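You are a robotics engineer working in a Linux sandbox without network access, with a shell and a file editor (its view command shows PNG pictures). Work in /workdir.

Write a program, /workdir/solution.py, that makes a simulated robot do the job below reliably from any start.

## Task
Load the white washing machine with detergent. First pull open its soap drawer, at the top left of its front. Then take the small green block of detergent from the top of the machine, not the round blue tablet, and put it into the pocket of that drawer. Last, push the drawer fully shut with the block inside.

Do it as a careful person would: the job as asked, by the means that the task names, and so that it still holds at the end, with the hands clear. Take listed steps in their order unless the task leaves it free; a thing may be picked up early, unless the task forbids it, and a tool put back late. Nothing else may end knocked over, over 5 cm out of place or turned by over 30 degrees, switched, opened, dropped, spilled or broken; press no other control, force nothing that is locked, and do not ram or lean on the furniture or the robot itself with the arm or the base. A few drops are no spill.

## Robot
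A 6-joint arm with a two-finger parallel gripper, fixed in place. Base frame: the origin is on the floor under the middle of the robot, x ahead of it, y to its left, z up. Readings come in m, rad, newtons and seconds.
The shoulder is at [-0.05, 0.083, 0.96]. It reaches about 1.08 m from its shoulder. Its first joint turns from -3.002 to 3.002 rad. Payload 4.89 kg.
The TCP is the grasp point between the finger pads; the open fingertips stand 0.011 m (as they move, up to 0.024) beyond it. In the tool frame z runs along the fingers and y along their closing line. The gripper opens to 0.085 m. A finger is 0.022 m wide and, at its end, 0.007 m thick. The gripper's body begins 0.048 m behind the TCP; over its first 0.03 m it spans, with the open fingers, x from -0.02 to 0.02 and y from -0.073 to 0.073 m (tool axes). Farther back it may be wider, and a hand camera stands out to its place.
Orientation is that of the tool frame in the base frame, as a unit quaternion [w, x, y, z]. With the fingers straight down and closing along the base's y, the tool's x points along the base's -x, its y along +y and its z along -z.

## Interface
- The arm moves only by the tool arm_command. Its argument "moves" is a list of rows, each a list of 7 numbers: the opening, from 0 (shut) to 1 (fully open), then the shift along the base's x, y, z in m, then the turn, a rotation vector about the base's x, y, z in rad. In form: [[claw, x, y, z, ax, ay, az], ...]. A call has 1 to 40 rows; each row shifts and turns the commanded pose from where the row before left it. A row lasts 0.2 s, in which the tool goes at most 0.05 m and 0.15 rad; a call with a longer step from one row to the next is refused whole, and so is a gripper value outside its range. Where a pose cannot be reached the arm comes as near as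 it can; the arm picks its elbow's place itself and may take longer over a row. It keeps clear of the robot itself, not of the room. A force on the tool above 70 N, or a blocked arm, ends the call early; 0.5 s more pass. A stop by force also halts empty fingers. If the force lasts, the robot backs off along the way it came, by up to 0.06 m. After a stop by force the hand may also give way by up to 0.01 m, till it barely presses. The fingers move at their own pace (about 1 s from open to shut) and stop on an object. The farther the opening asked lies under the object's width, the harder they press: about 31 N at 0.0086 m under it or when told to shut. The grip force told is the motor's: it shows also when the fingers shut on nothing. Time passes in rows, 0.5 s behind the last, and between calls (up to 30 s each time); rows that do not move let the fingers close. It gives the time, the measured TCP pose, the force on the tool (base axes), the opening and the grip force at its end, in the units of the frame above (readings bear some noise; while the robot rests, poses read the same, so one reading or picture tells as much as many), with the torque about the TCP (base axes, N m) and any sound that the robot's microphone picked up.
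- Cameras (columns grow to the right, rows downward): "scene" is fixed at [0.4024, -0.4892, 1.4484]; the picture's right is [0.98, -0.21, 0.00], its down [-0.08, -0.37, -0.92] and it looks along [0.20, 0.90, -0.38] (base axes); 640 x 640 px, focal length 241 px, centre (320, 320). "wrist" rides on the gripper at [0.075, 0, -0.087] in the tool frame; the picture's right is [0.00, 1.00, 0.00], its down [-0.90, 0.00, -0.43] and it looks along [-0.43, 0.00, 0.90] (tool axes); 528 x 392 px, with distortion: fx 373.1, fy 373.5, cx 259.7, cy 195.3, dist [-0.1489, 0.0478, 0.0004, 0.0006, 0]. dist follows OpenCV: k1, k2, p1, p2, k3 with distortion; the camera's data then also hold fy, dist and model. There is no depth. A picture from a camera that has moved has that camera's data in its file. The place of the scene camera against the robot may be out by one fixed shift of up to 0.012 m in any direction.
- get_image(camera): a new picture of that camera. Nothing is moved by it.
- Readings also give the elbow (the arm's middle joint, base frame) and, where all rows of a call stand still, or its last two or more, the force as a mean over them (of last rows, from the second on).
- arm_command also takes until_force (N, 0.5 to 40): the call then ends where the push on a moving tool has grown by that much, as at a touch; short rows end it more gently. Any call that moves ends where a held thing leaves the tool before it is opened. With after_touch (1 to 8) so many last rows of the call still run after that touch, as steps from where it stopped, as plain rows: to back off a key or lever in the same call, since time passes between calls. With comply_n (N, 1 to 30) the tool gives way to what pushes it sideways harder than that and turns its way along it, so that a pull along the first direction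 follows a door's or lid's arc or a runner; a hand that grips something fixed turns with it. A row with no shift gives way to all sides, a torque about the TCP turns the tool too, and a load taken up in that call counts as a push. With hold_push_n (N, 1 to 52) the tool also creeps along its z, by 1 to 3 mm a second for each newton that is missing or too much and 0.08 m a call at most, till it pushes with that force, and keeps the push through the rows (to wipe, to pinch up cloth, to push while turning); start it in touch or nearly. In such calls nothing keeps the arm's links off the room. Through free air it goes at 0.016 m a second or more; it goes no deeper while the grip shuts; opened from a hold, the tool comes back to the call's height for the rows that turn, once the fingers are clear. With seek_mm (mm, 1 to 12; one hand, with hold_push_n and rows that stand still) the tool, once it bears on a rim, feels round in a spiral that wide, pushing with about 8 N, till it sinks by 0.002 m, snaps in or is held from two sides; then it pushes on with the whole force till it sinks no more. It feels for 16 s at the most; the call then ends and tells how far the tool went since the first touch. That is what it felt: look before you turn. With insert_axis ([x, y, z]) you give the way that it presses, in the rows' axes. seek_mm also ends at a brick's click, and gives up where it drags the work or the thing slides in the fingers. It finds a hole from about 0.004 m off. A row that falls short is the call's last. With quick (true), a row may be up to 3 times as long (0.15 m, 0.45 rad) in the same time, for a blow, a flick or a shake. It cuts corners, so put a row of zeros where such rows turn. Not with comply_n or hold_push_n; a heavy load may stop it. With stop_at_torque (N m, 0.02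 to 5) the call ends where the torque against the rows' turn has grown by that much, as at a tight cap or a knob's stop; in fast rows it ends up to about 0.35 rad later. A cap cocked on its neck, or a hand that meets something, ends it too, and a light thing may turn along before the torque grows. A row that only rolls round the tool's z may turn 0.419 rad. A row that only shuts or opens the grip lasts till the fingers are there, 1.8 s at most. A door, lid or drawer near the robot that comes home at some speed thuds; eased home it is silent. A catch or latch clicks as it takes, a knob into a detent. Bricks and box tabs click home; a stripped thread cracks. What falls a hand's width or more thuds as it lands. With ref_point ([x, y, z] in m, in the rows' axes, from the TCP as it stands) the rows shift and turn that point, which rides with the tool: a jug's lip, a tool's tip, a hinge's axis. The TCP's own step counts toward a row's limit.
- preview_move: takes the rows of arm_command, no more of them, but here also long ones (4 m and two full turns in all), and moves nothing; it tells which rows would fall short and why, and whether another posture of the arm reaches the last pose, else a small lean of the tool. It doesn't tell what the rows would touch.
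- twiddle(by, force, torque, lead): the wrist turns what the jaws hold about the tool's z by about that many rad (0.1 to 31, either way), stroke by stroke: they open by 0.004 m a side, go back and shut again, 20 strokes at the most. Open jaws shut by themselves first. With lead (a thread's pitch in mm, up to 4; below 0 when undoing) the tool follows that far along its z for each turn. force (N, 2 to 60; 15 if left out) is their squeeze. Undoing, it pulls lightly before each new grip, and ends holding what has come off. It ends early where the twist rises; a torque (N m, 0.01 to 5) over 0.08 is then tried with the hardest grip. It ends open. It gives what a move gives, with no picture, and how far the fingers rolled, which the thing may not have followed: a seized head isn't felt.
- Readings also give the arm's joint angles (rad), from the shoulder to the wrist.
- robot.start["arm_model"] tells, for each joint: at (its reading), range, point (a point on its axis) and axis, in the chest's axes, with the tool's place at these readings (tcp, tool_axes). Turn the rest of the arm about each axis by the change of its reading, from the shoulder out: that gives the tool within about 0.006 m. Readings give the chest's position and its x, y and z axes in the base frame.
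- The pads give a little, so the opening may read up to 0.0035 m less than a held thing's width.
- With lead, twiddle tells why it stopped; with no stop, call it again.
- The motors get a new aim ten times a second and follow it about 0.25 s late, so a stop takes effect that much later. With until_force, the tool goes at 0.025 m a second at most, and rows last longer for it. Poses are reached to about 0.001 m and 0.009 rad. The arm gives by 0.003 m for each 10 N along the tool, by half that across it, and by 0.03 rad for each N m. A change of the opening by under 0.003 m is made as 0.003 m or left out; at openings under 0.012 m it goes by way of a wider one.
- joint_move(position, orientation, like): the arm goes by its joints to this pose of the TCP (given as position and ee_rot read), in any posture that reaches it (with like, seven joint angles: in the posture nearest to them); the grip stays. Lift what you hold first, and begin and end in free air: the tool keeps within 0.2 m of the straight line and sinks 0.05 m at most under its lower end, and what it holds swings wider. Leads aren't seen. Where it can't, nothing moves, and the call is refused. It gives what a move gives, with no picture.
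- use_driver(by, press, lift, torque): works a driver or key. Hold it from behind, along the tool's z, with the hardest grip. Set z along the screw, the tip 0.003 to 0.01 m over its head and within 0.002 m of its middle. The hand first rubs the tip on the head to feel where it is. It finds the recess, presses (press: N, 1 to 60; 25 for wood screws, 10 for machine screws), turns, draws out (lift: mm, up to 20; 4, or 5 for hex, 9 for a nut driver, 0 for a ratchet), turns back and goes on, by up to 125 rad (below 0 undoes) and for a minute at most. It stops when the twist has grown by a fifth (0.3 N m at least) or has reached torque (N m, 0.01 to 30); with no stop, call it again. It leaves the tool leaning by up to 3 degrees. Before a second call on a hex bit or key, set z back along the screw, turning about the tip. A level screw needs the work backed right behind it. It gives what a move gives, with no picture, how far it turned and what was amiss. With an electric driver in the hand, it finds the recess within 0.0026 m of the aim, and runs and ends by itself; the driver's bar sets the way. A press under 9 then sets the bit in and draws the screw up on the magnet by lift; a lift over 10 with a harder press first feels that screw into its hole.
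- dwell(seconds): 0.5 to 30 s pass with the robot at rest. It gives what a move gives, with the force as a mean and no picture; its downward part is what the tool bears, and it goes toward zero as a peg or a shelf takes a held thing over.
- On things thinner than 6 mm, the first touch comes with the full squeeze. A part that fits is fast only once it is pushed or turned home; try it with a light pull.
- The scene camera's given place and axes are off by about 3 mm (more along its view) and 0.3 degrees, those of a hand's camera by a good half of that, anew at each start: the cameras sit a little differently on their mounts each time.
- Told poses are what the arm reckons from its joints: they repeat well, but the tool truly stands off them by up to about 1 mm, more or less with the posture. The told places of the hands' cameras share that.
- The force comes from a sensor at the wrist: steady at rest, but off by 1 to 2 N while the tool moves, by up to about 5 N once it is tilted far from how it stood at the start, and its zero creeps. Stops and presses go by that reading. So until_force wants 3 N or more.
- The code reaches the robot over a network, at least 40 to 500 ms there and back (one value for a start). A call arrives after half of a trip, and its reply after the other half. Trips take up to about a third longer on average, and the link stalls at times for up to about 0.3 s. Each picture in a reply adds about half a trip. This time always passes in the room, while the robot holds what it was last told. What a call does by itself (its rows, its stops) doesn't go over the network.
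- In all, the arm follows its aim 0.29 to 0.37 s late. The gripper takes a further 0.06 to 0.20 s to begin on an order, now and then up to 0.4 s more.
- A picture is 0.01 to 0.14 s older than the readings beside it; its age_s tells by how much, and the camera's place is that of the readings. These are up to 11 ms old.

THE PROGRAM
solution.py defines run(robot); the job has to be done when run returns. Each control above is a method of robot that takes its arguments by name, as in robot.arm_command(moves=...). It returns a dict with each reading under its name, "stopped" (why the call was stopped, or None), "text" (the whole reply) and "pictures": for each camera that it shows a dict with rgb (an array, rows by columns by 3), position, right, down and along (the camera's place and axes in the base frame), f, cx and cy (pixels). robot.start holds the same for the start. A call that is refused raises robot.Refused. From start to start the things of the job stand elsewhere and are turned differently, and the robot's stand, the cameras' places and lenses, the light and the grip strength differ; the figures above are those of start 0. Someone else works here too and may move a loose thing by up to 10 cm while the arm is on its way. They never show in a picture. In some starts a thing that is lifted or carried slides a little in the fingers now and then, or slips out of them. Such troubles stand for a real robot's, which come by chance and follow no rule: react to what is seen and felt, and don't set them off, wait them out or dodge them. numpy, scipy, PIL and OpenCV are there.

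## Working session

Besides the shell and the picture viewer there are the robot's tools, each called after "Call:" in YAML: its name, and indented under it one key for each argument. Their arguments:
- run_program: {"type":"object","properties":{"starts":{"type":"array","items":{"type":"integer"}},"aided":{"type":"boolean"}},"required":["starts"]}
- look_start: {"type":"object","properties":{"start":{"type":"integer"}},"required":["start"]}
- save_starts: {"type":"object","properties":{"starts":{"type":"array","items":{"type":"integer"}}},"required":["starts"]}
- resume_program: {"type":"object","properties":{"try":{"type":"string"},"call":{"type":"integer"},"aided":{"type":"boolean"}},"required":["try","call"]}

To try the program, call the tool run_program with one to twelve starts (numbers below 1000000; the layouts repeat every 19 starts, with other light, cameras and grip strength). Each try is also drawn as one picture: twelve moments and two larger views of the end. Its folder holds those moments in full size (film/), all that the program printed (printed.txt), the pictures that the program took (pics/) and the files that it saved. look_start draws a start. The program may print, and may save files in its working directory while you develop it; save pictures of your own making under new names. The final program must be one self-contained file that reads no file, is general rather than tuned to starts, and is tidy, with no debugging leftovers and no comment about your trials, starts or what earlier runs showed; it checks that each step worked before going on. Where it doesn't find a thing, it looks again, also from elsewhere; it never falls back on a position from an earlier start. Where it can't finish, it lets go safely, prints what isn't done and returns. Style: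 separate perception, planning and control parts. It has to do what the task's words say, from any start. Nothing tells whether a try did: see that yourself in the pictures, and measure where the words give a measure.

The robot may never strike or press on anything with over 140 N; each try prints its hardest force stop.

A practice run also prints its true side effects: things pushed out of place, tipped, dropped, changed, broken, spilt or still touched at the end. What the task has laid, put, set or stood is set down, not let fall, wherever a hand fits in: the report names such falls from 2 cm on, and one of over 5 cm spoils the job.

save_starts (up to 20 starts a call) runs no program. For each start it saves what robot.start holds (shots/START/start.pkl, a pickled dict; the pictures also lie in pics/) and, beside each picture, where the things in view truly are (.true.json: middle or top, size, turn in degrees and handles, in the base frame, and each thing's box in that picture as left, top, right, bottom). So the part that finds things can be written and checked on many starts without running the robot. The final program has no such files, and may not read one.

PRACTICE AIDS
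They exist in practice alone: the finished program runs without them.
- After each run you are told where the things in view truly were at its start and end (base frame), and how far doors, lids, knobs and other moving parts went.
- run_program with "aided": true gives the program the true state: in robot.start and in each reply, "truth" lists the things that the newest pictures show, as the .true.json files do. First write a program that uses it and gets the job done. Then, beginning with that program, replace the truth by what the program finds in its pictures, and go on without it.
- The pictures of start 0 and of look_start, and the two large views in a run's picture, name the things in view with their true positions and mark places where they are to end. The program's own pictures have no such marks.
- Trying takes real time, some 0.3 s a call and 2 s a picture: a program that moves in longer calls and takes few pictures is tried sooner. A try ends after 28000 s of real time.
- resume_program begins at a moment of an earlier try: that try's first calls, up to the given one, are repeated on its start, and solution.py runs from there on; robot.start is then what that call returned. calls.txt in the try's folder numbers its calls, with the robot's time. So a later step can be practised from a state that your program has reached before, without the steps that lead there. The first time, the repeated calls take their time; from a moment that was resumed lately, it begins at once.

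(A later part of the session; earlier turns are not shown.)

View /workdir/w0.png

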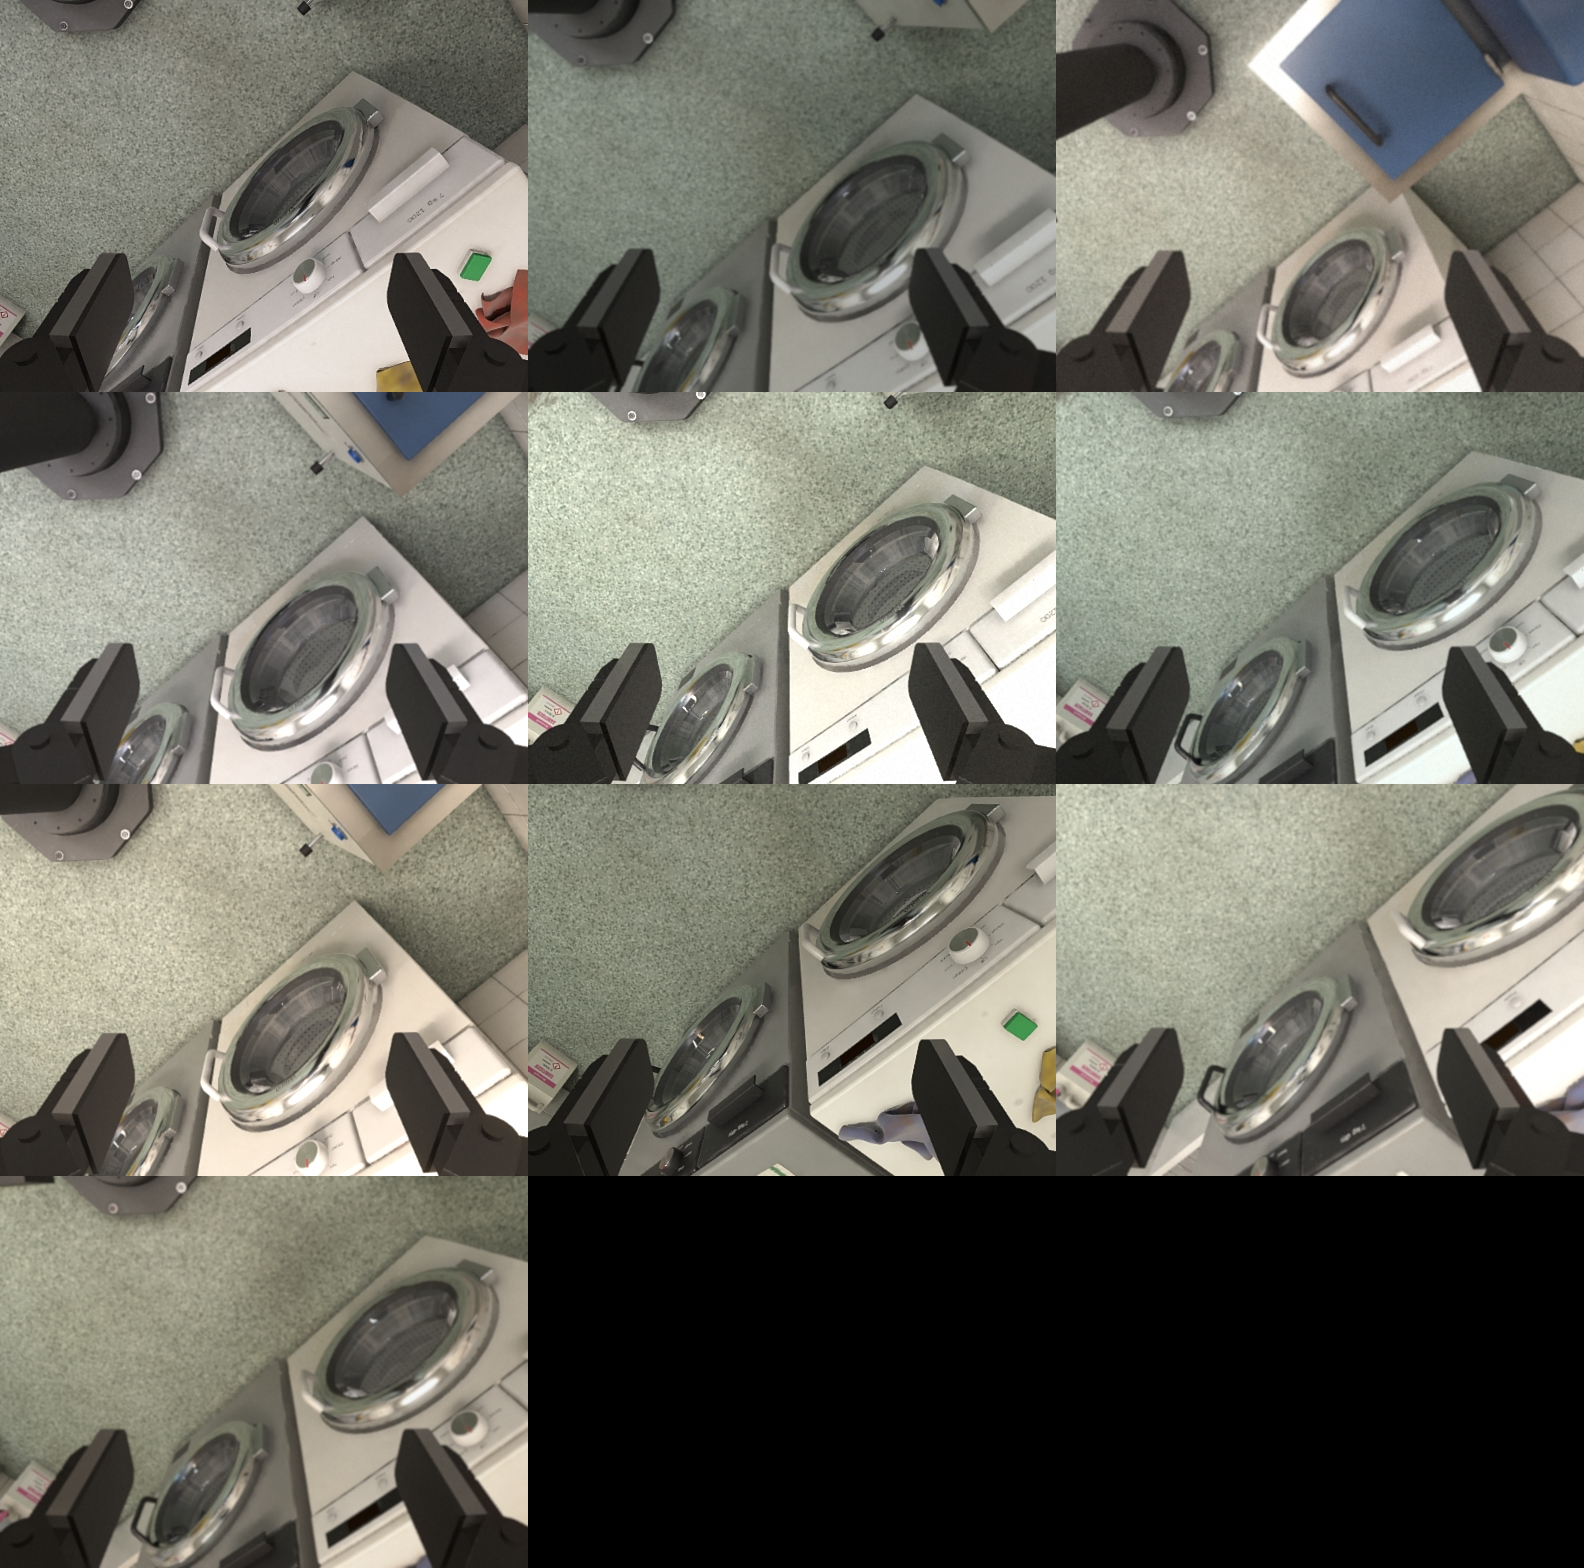

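View /workdir/s0.png

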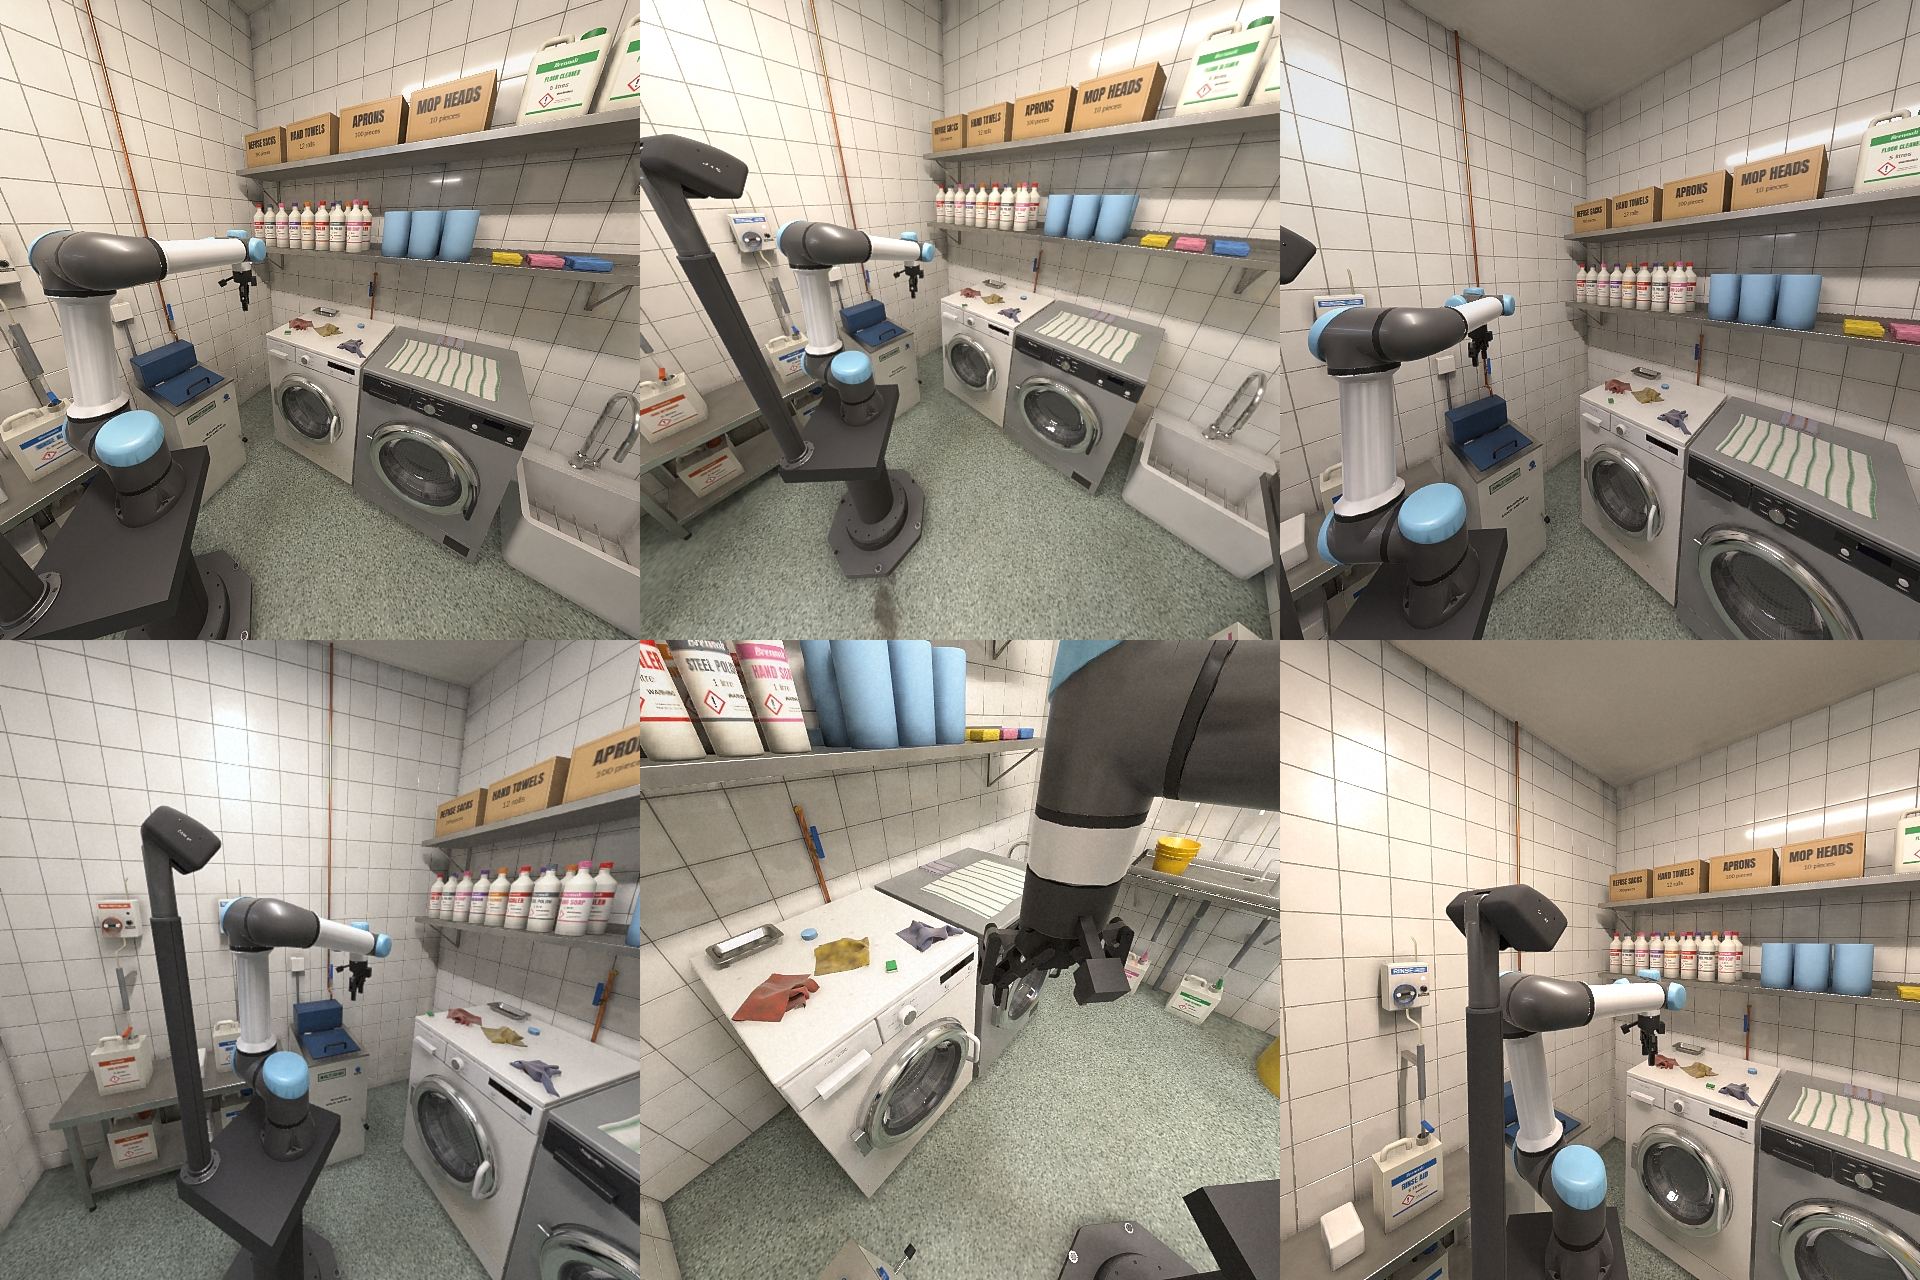

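View /workdir/s2.png

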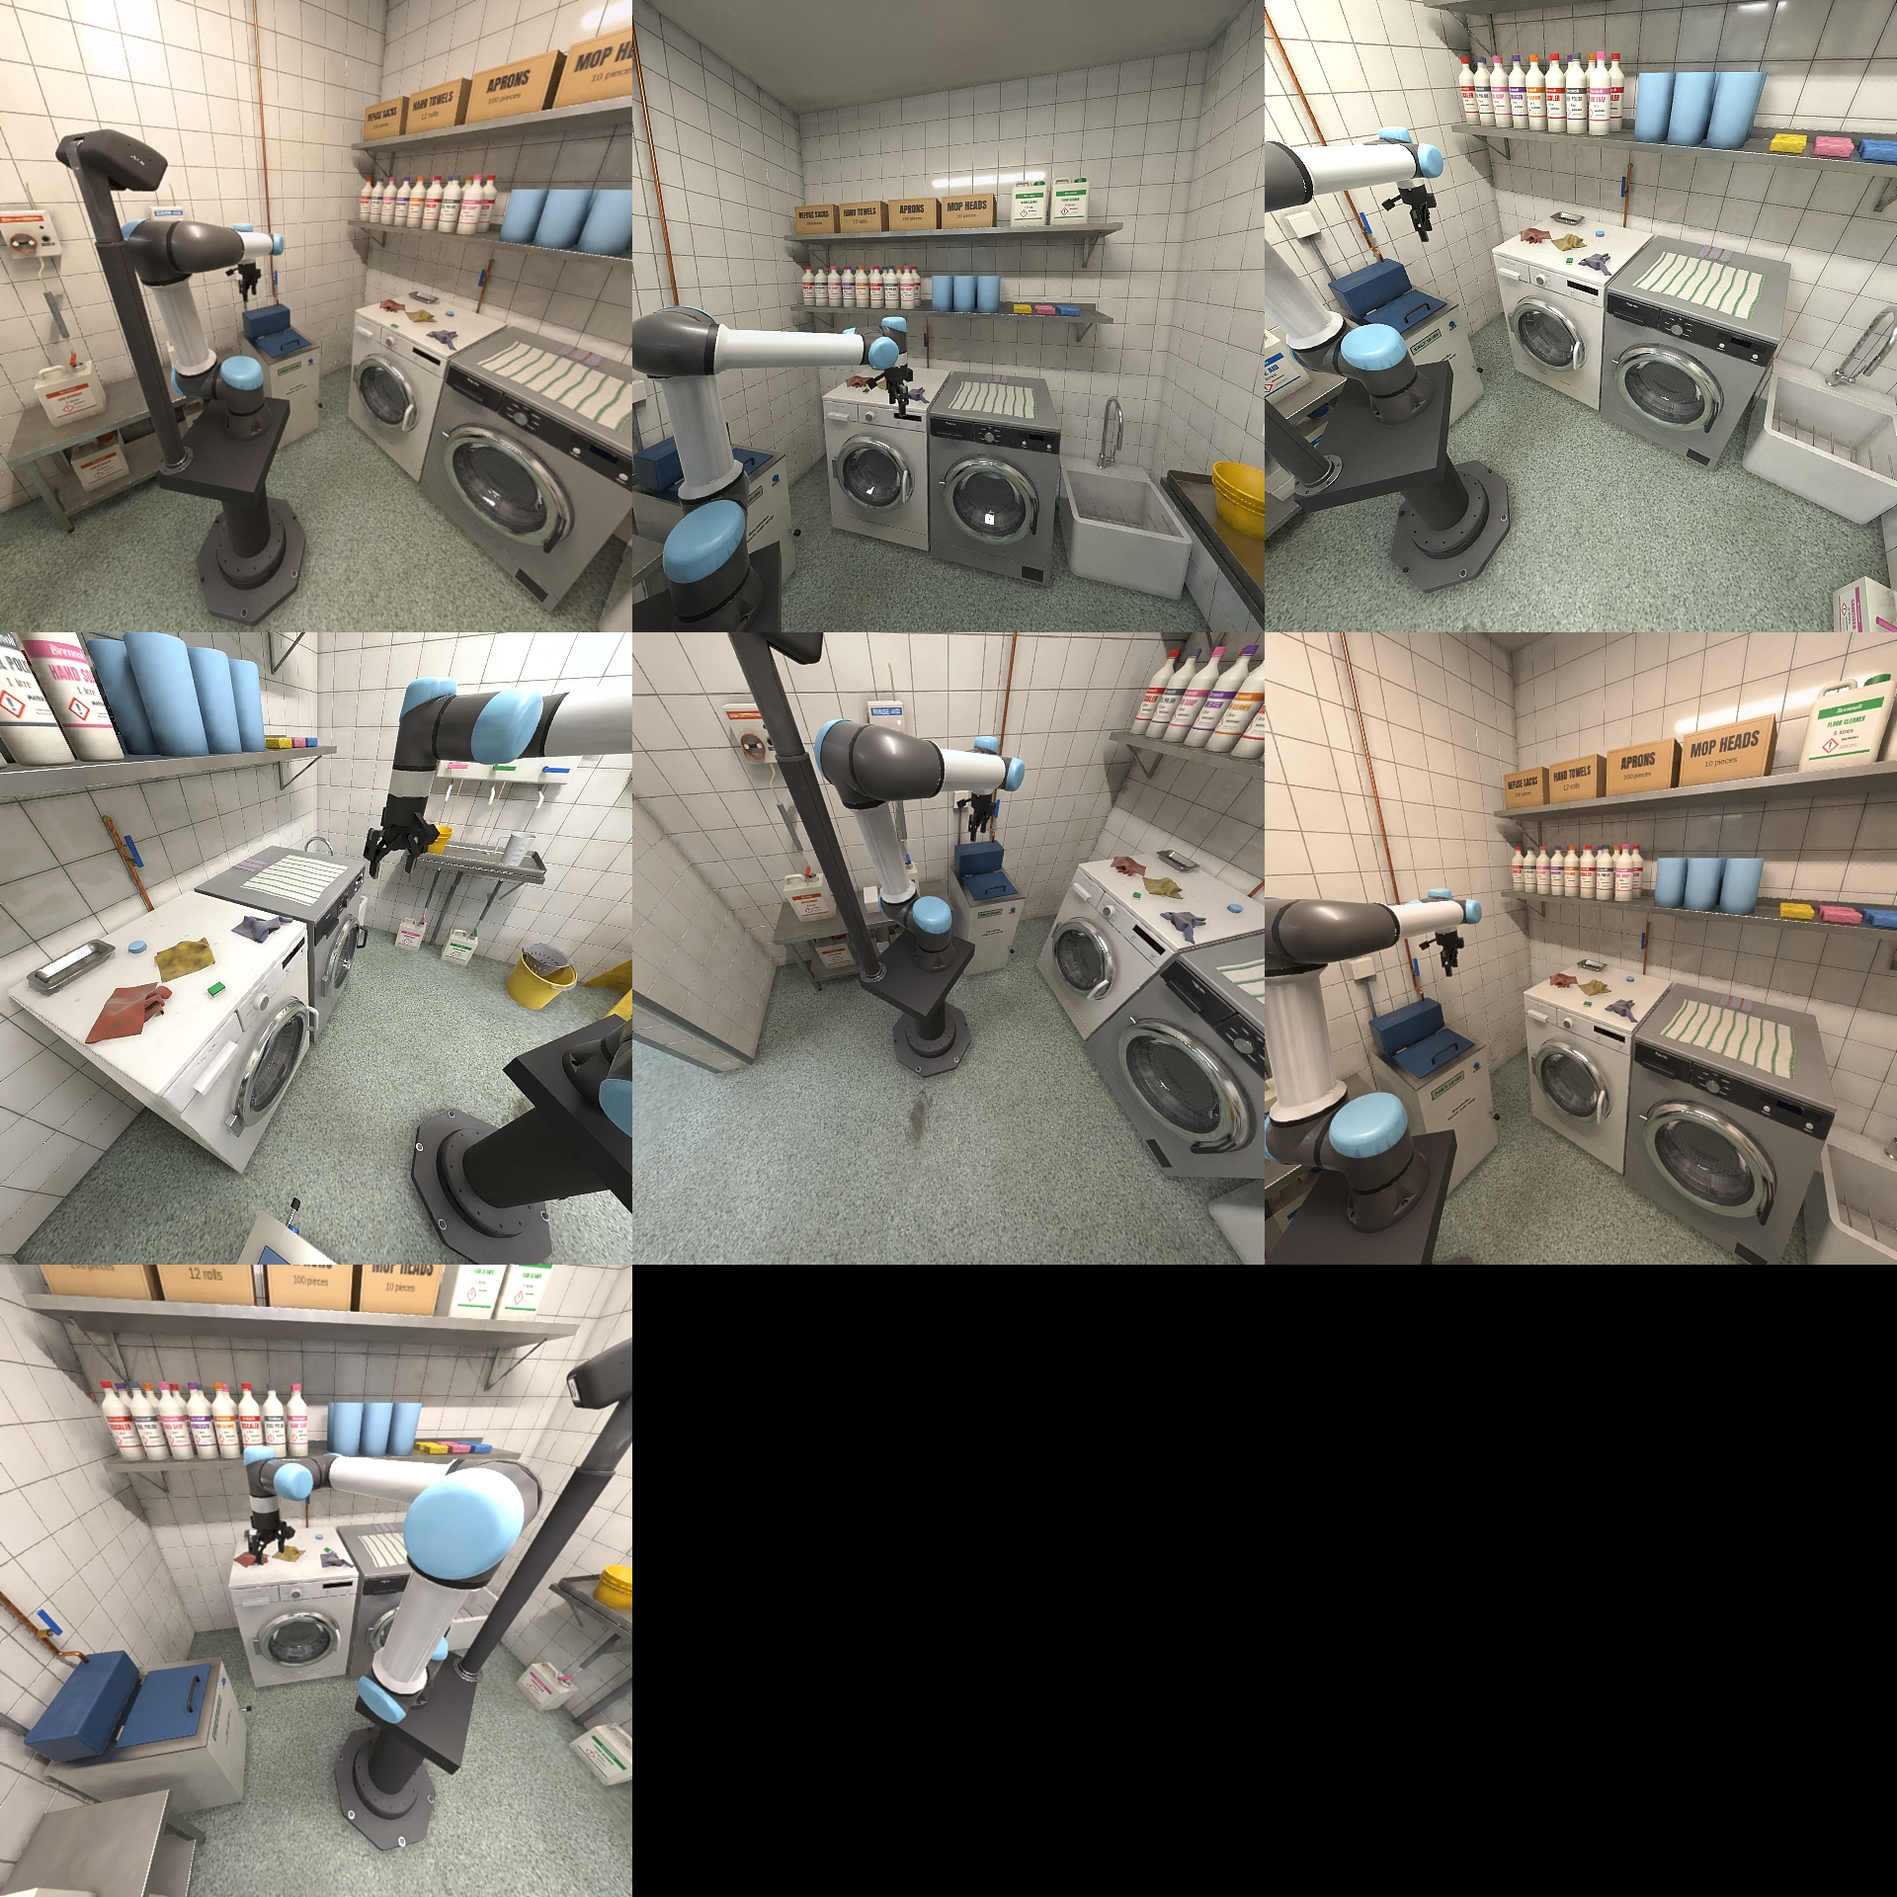

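View /workdir/s1.png

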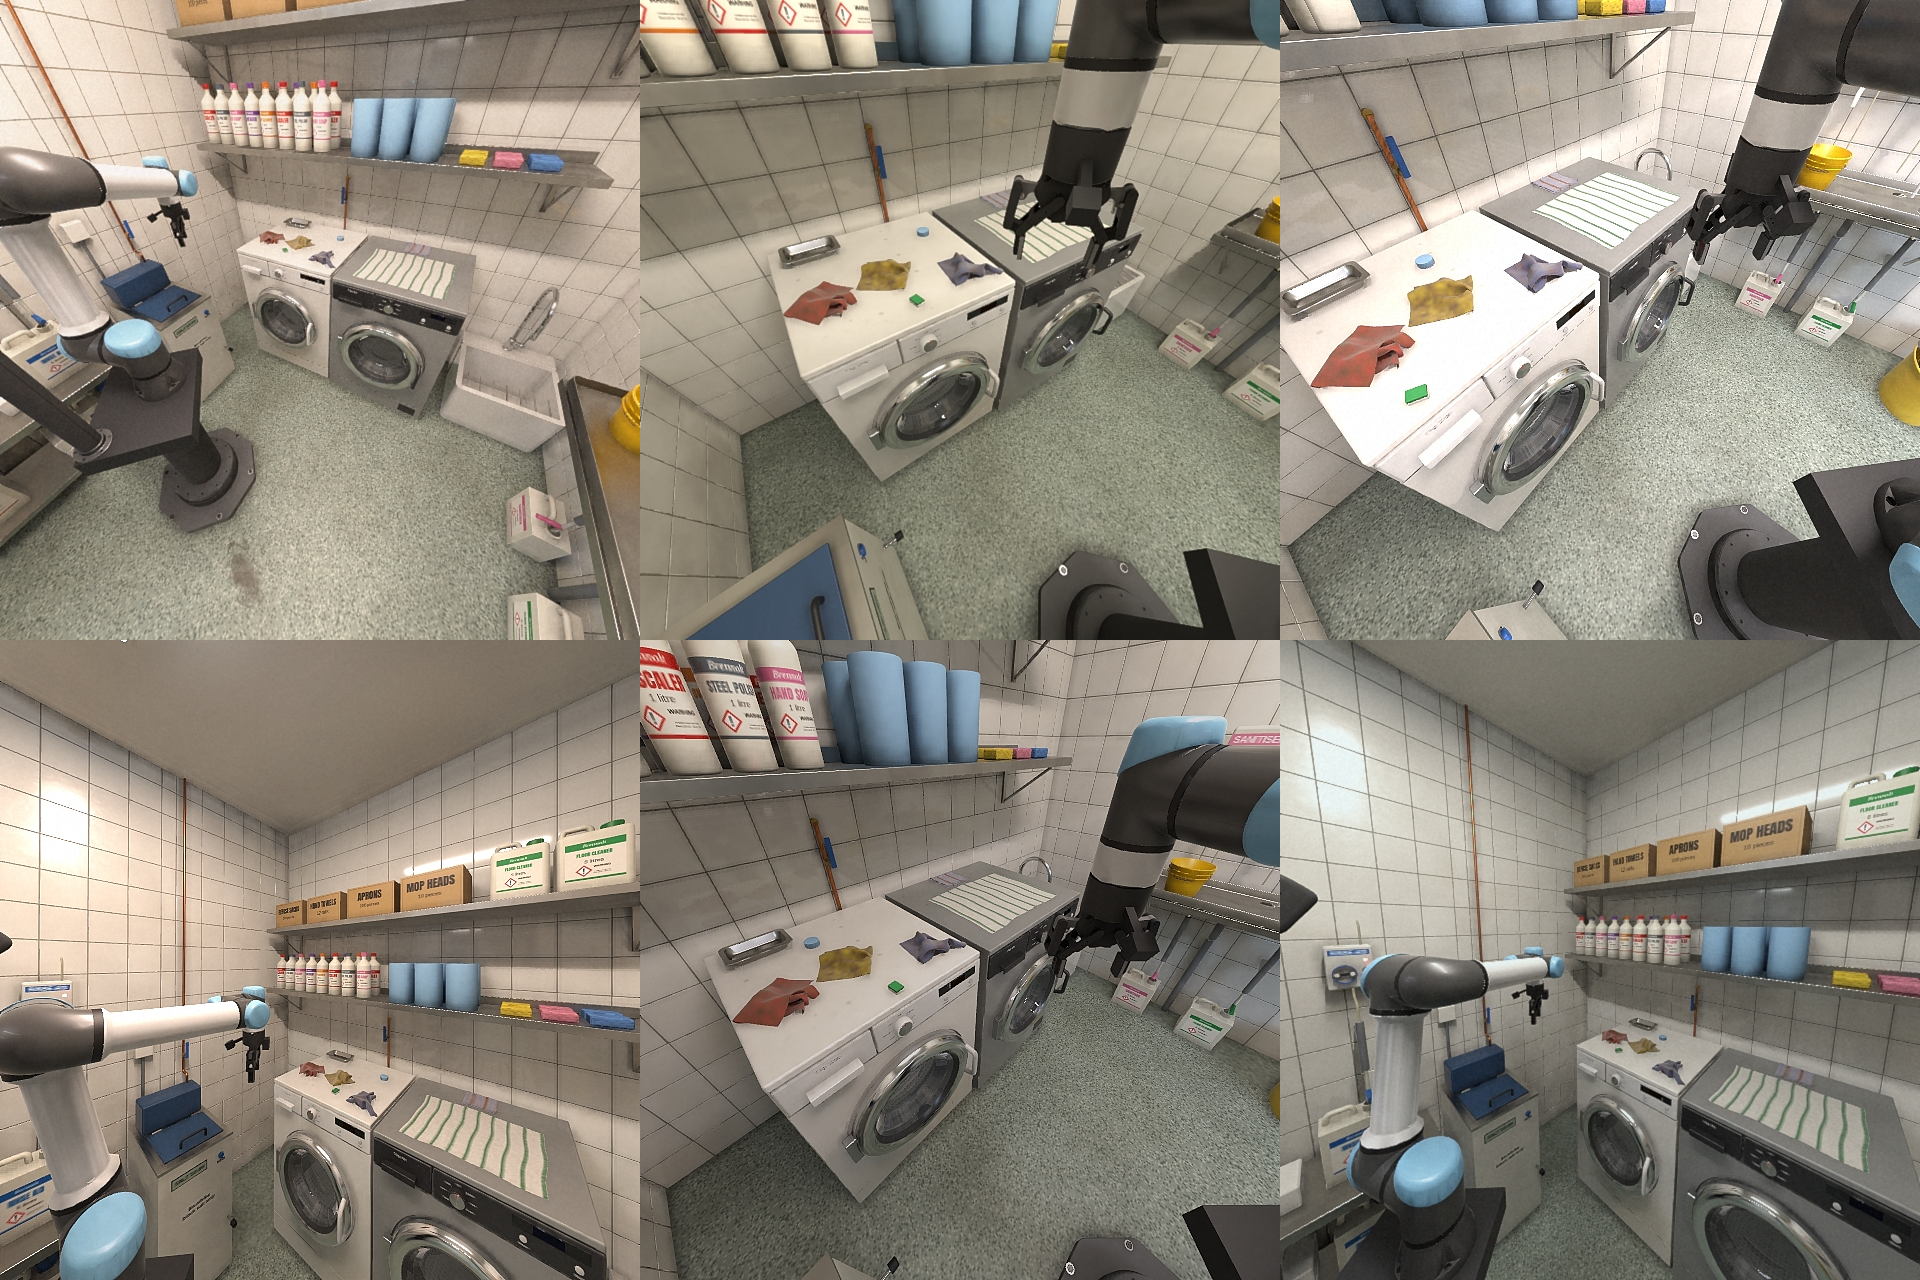

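View /workdir/w1.png

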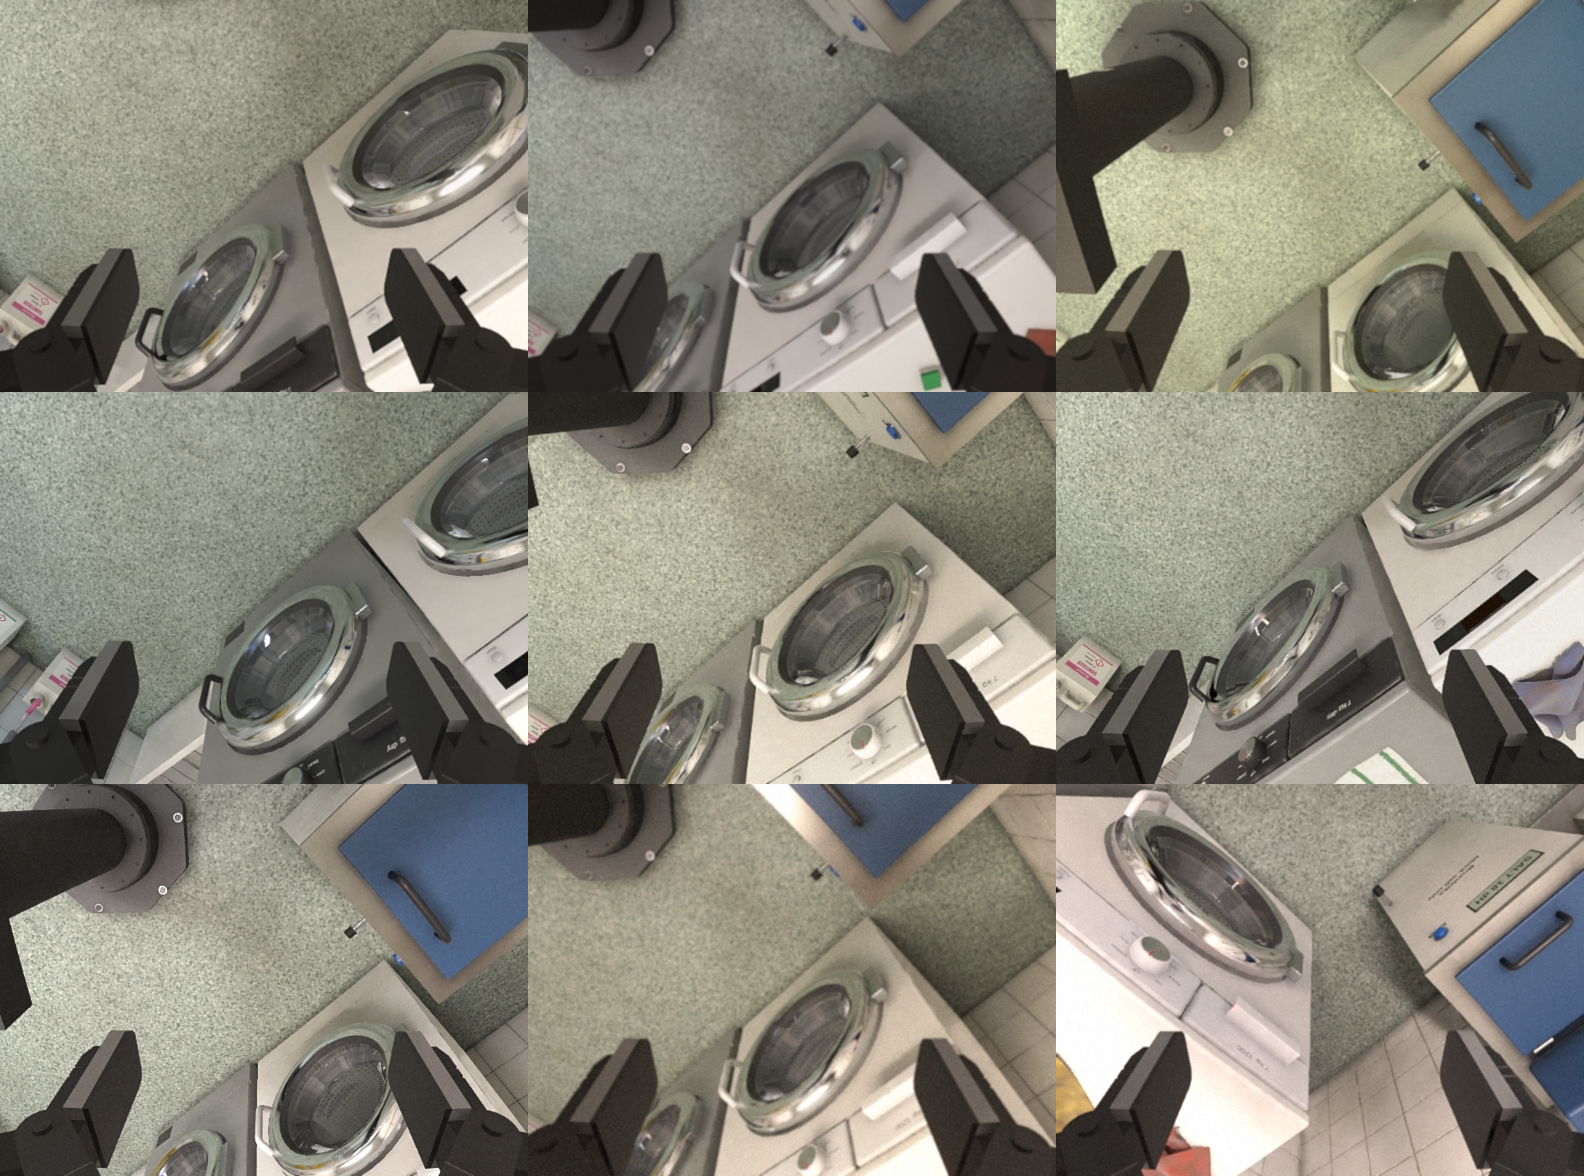

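Call:
save_starts:
  starts: [19,20,21,22,23,24,25,26,27,28,29,30,31,32,33,34,35,36,37]

```text
shots/19: start.pkl, pics/000_scene.true.json, pics/000_wrist.true.json
shots/20: start.pkl, pics/000_scene.true.json, pics/000_wrist.true.json
shots/21: start.pkl, pics/000_scene.true.json, pics/000_wrist.true.json
shots/22: start.pkl, pics/000_scene.true.json, pics/000_wrist.true.json
shots/23: start.pkl, pics/000_scene.true.json, pics/000_wrist.true.json
shots/24: start.pkl, pics/000_scene.true.json, pics/000_wrist.true.json
shots/25: start.pkl, pics/000_scene.true.json, pics/000_wrist.true.json
shots/26: start.pkl, pics/000_scene.true.json, pics/000_wrist.true.json
shots/27: start.pkl, pics/000_scene.true.json, pics/000_wrist.true.json
shots/28: start.pkl, pics/000_scene.true.json, pics/000_wrist.true.json
shots/29: start.pkl, pics/000_scene.true.json, pics/000_wrist.true.json
shots/30: start.pkl, pics/000_scene.true.json, pics/000_wrist.true.json
shots/31: start.pkl, pics/000_scene.true.json, pics/000_wrist.true.json
shots/32: start.pkl, pics/000_scene.true.json, pics/000_wrist.true.json
shots/33: start.pkl, pics/000_scene.true.json, pics/000_wrist.true.json
shots/34: start.pkl, pics/000_scene.true.json, pics/000_wrist.true.json
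shots/35: start.pkl, pics/000_scene.true.json, pics/000_wrist.true.json
shots/36: start.pkl, pics/000_scene.true.json, pics/000_wrist.true.json
shots/37: start.pkl, pics/000_scene.true.json, pics/000_wrist.true.json
```

```bash
cd /workdir; cat > tl.py <<'E'
import pickle,json,numpy as np
def load(i):
    s=pickle.load(open(f'/workdir/shots/{i}/start.pkl','rb'))
    t={}
    for c in ('scene','wrist'):
        for x in json.load(open(f'/workdir/shots/{i}/pics/000_{c}.true.json'))['things']: t[x['name']]=x
    return s,t
E
python3 -c "
from tl import *
np.set_printoptions(precision=3,suppress=True)
for j in range(19):
  for i in (j,j+19):
    s,t=load(i)
    d=t.get('washing machine soap drawer');b=t.get('laundry tablet')
    h=np.array(d['handles'][0]);a=np.array(d['axis']);a/=np.linalg.norm(a);n=-a;r=np.cross(n,[0,0,1])
    print(i,h,a[:2],s['position'],s['pictures']['scene']['position'], 'base in mach',np.array([-h@r,-h@n]),'blk',(np.array([(b['centre']-h)@r,(b['centre']-h)@n]),round((b['yaw']-np.degrees(np.arctan2(r[1],r[0])))%180)) if b else None, [k for k in t if 'washing' not in k and k!='laundry tablet'])
"
```

```text
0 [0.412 0.723 0.751] [-0.707 -0.707] [0.292, 0.5324, 1.1263] [ 0.402 -0.489  1.448] base in mach [ 0.22  -0.803] blk (array([-0.001,  0.098]), 31) []
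19 [0.412 0.723 0.751] [-0.707 -0.707] [-0.1351, 0.4433, 1.115] [ 0.398 -0.641  1.446] base in mach [ 0.22  -0.803] blk None []
1 [0.376 0.829 0.751] [-0.707 -0.707] [0.2033, 0.5371, 1.0468] [ 0.4   -0.639  1.503] base in mach [ 0.32  -0.852] blk None []
20 [0.376 0.829 0.751] [-0.707 -0.707] [-0.0719, 0.5557, 1.1349] [ 0.396 -0.489  1.508] base in mach [ 0.32  -0.852] blk (array([0.105, 0.043]), 53) []
2 [0.412 0.723 0.751] [-0.707 -0.707] [-0.0487, 0.5583, 1.1496] [ 0.401 -0.488  1.507] base in mach [ 0.22  -0.803] blk (array([0.071, 0.078]), 136) ['softener water valve']
21 [0.411 0.723 0.751] [-0.707 -0.707] [0.5206, 0.341, 1.1455] [ 0.218 -0.491  1.501] base in mach [ 0.221 -0.802] blk (array([0.071, 0.078]), 137) ['used blue cloth']
3 [0.341 0.723 0.751] [-0.707 -0.707] [0.0768, 0.5043, 1.0421] [ 0.395 -0.49   1.45 ] base in mach [ 0.27  -0.752] blk (array([-0.088,  0.1  ]), 172) []
22 [0.341 0.723 0.751] [-0.707 -0.707] [0.4083, 0.2244, 1.0521] [0.057 0.499 1.443] base in mach [ 0.27  -0.752] blk (array([-0.088,  0.1  ]), 172) []
4 [0.412 0.723 0.751] [-0.707 -0.707] [0.2899, 0.3916, 1.1039] [0.059 0.499 1.341] base in mach [ 0.22  -0.803] blk (array([0.229, 0.11 ]), 59) []
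23 [0.411 0.723 0.751] [-0.707 -0.707] [0.5406, 0.1475, 1.0475] [0.06  0.499 1.342] base in mach [ 0.221 -0.802] blk (array([0.23 , 0.111]), 59) []
5 [0.376 0.758 0.751] [-0.707 -0.707] [0.3041, 0.3683, 1.1115] [ 0.051 -0.638  1.508] base in mach [ 0.27  -0.802] blk (array([0.284, 0.122]), 5) []
24 [0.376 0.758 0.751] [-0.707 -0.707] [-0.0451, 0.5588, 1.1388] [ 0.399 -0.491  1.501] base in mach [ 0.27  -0.802] blk (array([0.284, 0.122]), 5) []
6 [0.412 0.723 0.751] [-0.707 -0.707] [0.1629, 0.5256, 1.0528] [ 0.403 -0.641  1.501] base in mach [ 0.22  -0.803] blk None []
25 [0.412 0.723 0.751] [-0.707 -0.707] [0.1962, 0.5136, 1.0841] [0.057 0.647 1.34 ] base in mach [ 0.22  -0.803] blk (array([0.158, 0.131]), 140) []
7 [0.341 0.794 0.751] [-0.707 -0.707] [0.3913, 0.4363, 1.1406] [0.058 0.502 1.34 ] base in mach [ 0.32  -0.803] blk (array([0.203, 0.098]), 104) []
26 [0.341 0.793 0.751] [-0.707 -0.707] [0.0925, 0.5703, 1.0546] [ 0.397 -0.641  1.502] base in mach [ 0.32  -0.802] blk (array([0.202, 0.099]), 104) []
8 [0.305 0.758 0.751] [-0.707 -0.707] [0.4044, 0.2684, 1.0858] [0.058 0.499 1.34 ] base in mach [ 0.32  -0.752] blk (array([0.007, 0.066]), 154) []
27 [0.305 0.758 0.751] [-0.707 -0.707] [0.4382, 0.3908, 1.1019] [0.058 0.501 1.34 ] base in mach [ 0.32  -0.752] blk (array([0.007, 0.066]), 154) ['used blue cloth']
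9 [0.341 0.793 0.751] [-0.707 -0.707] [0.2608, 0.3756, 1.1197] [ 0.401 -0.488  1.509] base in mach [ 0.32  -0.802] blk (array([0.242, 0.13 ]), 86) []
28 [0.341 0.793 0.751] [-0.707 -0.707] [0.4346, 0.3337, 1.0456] [0.059 0.503 1.501] base in mach [ 0.32  -0.802] blk (array([0.242, 0.13 ]), 86) ['used blue cloth']
10 [0.376 0.758 0.751] [-0.707 -0.707] [0.3959, 0.2942, 1.0671] [0.059 0.5   1.342] base in mach [ 0.27  -0.802] blk (array([0.214, 0.068]), 96) []
29 [0.376 0.758 0.751] [-0.707 -0.707] [0.3583, 0.2699, 1.0919] [ 0.223 -0.641  1.502] base in mach [ 0.27  -0.802] blk None []
11 [0.376 0.758 0.751] [-0.707 -0.707] [0.1648, 0.5649, 1.1154] [ 0.4   -0.488  1.507] base in mach [ 0.27  -0.802] blk (array([0.11 , 0.126]), 64) []
30 [0.376 0.758 0.751] [-0.707 -0.707] [0.1892, 0.5522, 1.0711] [ 0.396 -0.489  1.506] base in mach [ 0.27  -0.802] blk (array([0.11 , 0.126]), 64) []
12 [0.412 0.793 0.751] [-0.707 -0.707] [-0.0847, 0.4242, 1.0779] [ 0.398 -0.639  1.504] base in mach [ 0.269 -0.852] blk (array([0.18, 0.04]), 2) []
31 [0.412 0.793 0.751] [-0.707 -0.707] [0.4185, 0.2429, 1.0955] [0.058 0.647 1.341] base in mach [ 0.269 -0.852] blk (array([0.18, 0.04]), 2) []
13 [0.412 0.793 0.751] [-0.707 -0.707] [0.5176, 0.1615, 1.0763] [ 0.226 -0.64   1.507] base in mach [ 0.269 -0.852] blk None []
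32 [0.412 0.793 0.751] [-0.707 -0.707] [0.4651, 0.3527, 1.092] [0.058 0.501 1.341] base in mach [ 0.269 -0.852] blk (array([0.1  , 0.127]), 90) []
14 [0.376 0.687 0.751] [-0.707 -0.707] [0.1429, 0.4444, 1.0876] [ 0.402 -0.641  1.502] base in mach [ 0.22  -0.752] blk (array([0.282, 0.098]), 113) []
33 [0.376 0.687 0.751] [-0.707 -0.707] [-0.0866, 0.4803, 1.0737] [ 0.396 -0.491  1.502] base in mach [ 0.22  -0.752] blk (array([0.282, 0.098]), 113) ['softener water valve', 'salt lid']
15 [0.376 0.758 0.751] [-0.707 -0.707] [0.5214, 0.2908, 1.1075] [0.059 0.647 1.341] base in mach [ 0.27  -0.802] blk (array([0.124, 0.091]), 164) ['used blue cloth']
34 [0.376 0.758 0.751] [-0.707 -0.707] [0.0454, 0.4599, 1.0718] [ 0.397 -0.638  1.509] base in mach [ 0.27  -0.802] blk (array([0.124, 0.091]), 164) []
16 [0.447 0.758 0.751] [-0.707 -0.707] [-0.0009, 0.4427, 1.0661] [ 0.396 -0.493  1.5  ] base in mach [ 0.22  -0.852] blk (array([0.202, 0.096]), 135) []
35 [0.447 0.758 0.751] [-0.707 -0.707] [0.2287, 0.4407, 1.0725] [0.058 0.648 1.341] base in mach [ 0.22  -0.852] blk (array([0.202, 0.096]), 135) []
17 [0.412 0.723 0.751] [-0.707 -0.707] [0.1029, 0.5638, 1.1011] [ 0.402 -0.489  1.505] base in mach [ 0.22  -0.803] blk (array([0.239, 0.092]), 16) []
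36 [0.412 0.723 0.751] [-0.707 -0.707] [0.1165, 0.5681, 1.0882] [ 0.397 -0.639  1.506] base in mach [ 0.22  -0.803] blk (array([0.239, 0.092]), 16) []
18 [ 0.758 -0.022  0.751] [-0.707  0.707] [0.5446, 0.0439, 1.1167] [0.056 0.492 1.502] base in mach [ 0.52  -0.552] blk (array([0.386, 0.257]), 126) []
37 [ 0.758 -0.022  0.751] [-0.707  0.707] [0.5538, -0.1717, 1.0622] [0.405 0.641 1.343] base in mach [ 0.52  -0.552] blk (array([0.386, 0.257]), 126) ['used blue cloth', 'used yellow cloth', 'used red cloth']
```

```bash
cd /workdir; cat > lib_explore.py <<'E'
import numpy as np
from scipy.spatial.transform import Rotation as Rot
np.set_printoptions(precision=4,suppress=True,linewidth=200)
Z=np.array([0,0,1.])
def unit(v): v=np.asarray(v,float); return v/np.linalg.norm(v)
def quatR(q): return Rot.from_quat([q[1],q[2],q[3],q[0]]).as_matrix()
def frame(z,x):
    z=unit(z); x=unit(x-z*(x@z)); return np.column_stack([x,np.cross(z,x),z])
CAMP=np.array([0.075,0,-0.087]); CAMA=unit([-0.43,0,0.9])
class Arm:
    def __init__(s,robot):
        s.r=robot; s.last=robot.start; s.claw=1.0
    @property
    def p(s): return np.array(s.last['position'])
    @property
    def R(s): return quatR(s.last['ee_rot'])
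    def cmd(s,rows,**k):
        s.last=s.r.arm_command(moves=[[float(x) for x in r] for r in rows],**k)
        l=s.last
        print('t',l['time_s'],'p',s.p,'F',l['wrist_force'],'T',l['wrist_torque'],'w',l['width'],l['finger_force'],'q',l['joint angles'],'stop',l['stopped'],list(l['pictures']) if 'pictures' in l else None)
        return l
    def goto(s,p,R=None,claw=None,step=0.04,rstep=0.12,**k):
        if claw is not None: s.claw=claw
        d=np.asarray(p)-s.p
        w=np.zeros(3) if R is None else Rot.from_matrix(R@s.R.T).as_rotvec()
        n=int(max(1,np.ceil(np.linalg.norm(d)/step),np.ceil(np.linalg.norm(w)/rstep)))
        rows=[[s.claw,*(d/n),*(w/n)]]*n
        for i in range(0,n,40):
            l=s.cmd(rows[i:i+40],**k)
            if l['stopped']: break
        return l
    def view(s,eye,target,xhint):
        a=unit(np.asarray(target)-eye)
        dn=-unit(xhint-a*(xhint@a))
        C=np.column_stack([np.cross(dn,a),dn,a])
        Ct=np.column_stack([[0,1,0],unit([-0.9,0,-0.43]),CAMA])
        R=C@Ct.T
        s.goto(eye-R@CAMP,R)
        return s.r.get_image(camera='wrist')
def truth(d,name):
    for t in d.get('truth',[]) if isinstance(d.get('truth'),list) else d['truth']['things']:
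        if t['name']==name: return t
E
cat lib_explore.py > solution.py; cat >> solution.py <<'E'
def run(robot):
    a=Arm(robot)
    print(robot.start['truth'])
    d=truth(robot.start,'washing machine soap drawer')
    h=np.array(d['handles'][0]); n=-unit(d['axis']); r=np.cross(n,Z)
    P=lambda x,y,z: h+r*x+n*y+Z*z
    l=a.view(P(0.2,-0.25,0.45),P(0.2,0.1,0.05),-n); print(l['text']); print(l.keys()); print(a.last['text'])
    a.view(P(0,-0.1,0.35),P(0,0,0),-n)
    a.view(P(0,-0.2,0.2),P(0,0,0),-n)
    a.view(P(0,-0.22,0.0),P(0,0,0),-r)
    a.view(P(0,-0.2,-0.1),P(0,0,0),-r)
    a.view(P(-0.17,-0.17,0.0),P(0,0,0),-r)
    a.view(P(-0.22,-0.08,0.0),P(0,0,0),n)
E
```

```text
(no output)
```

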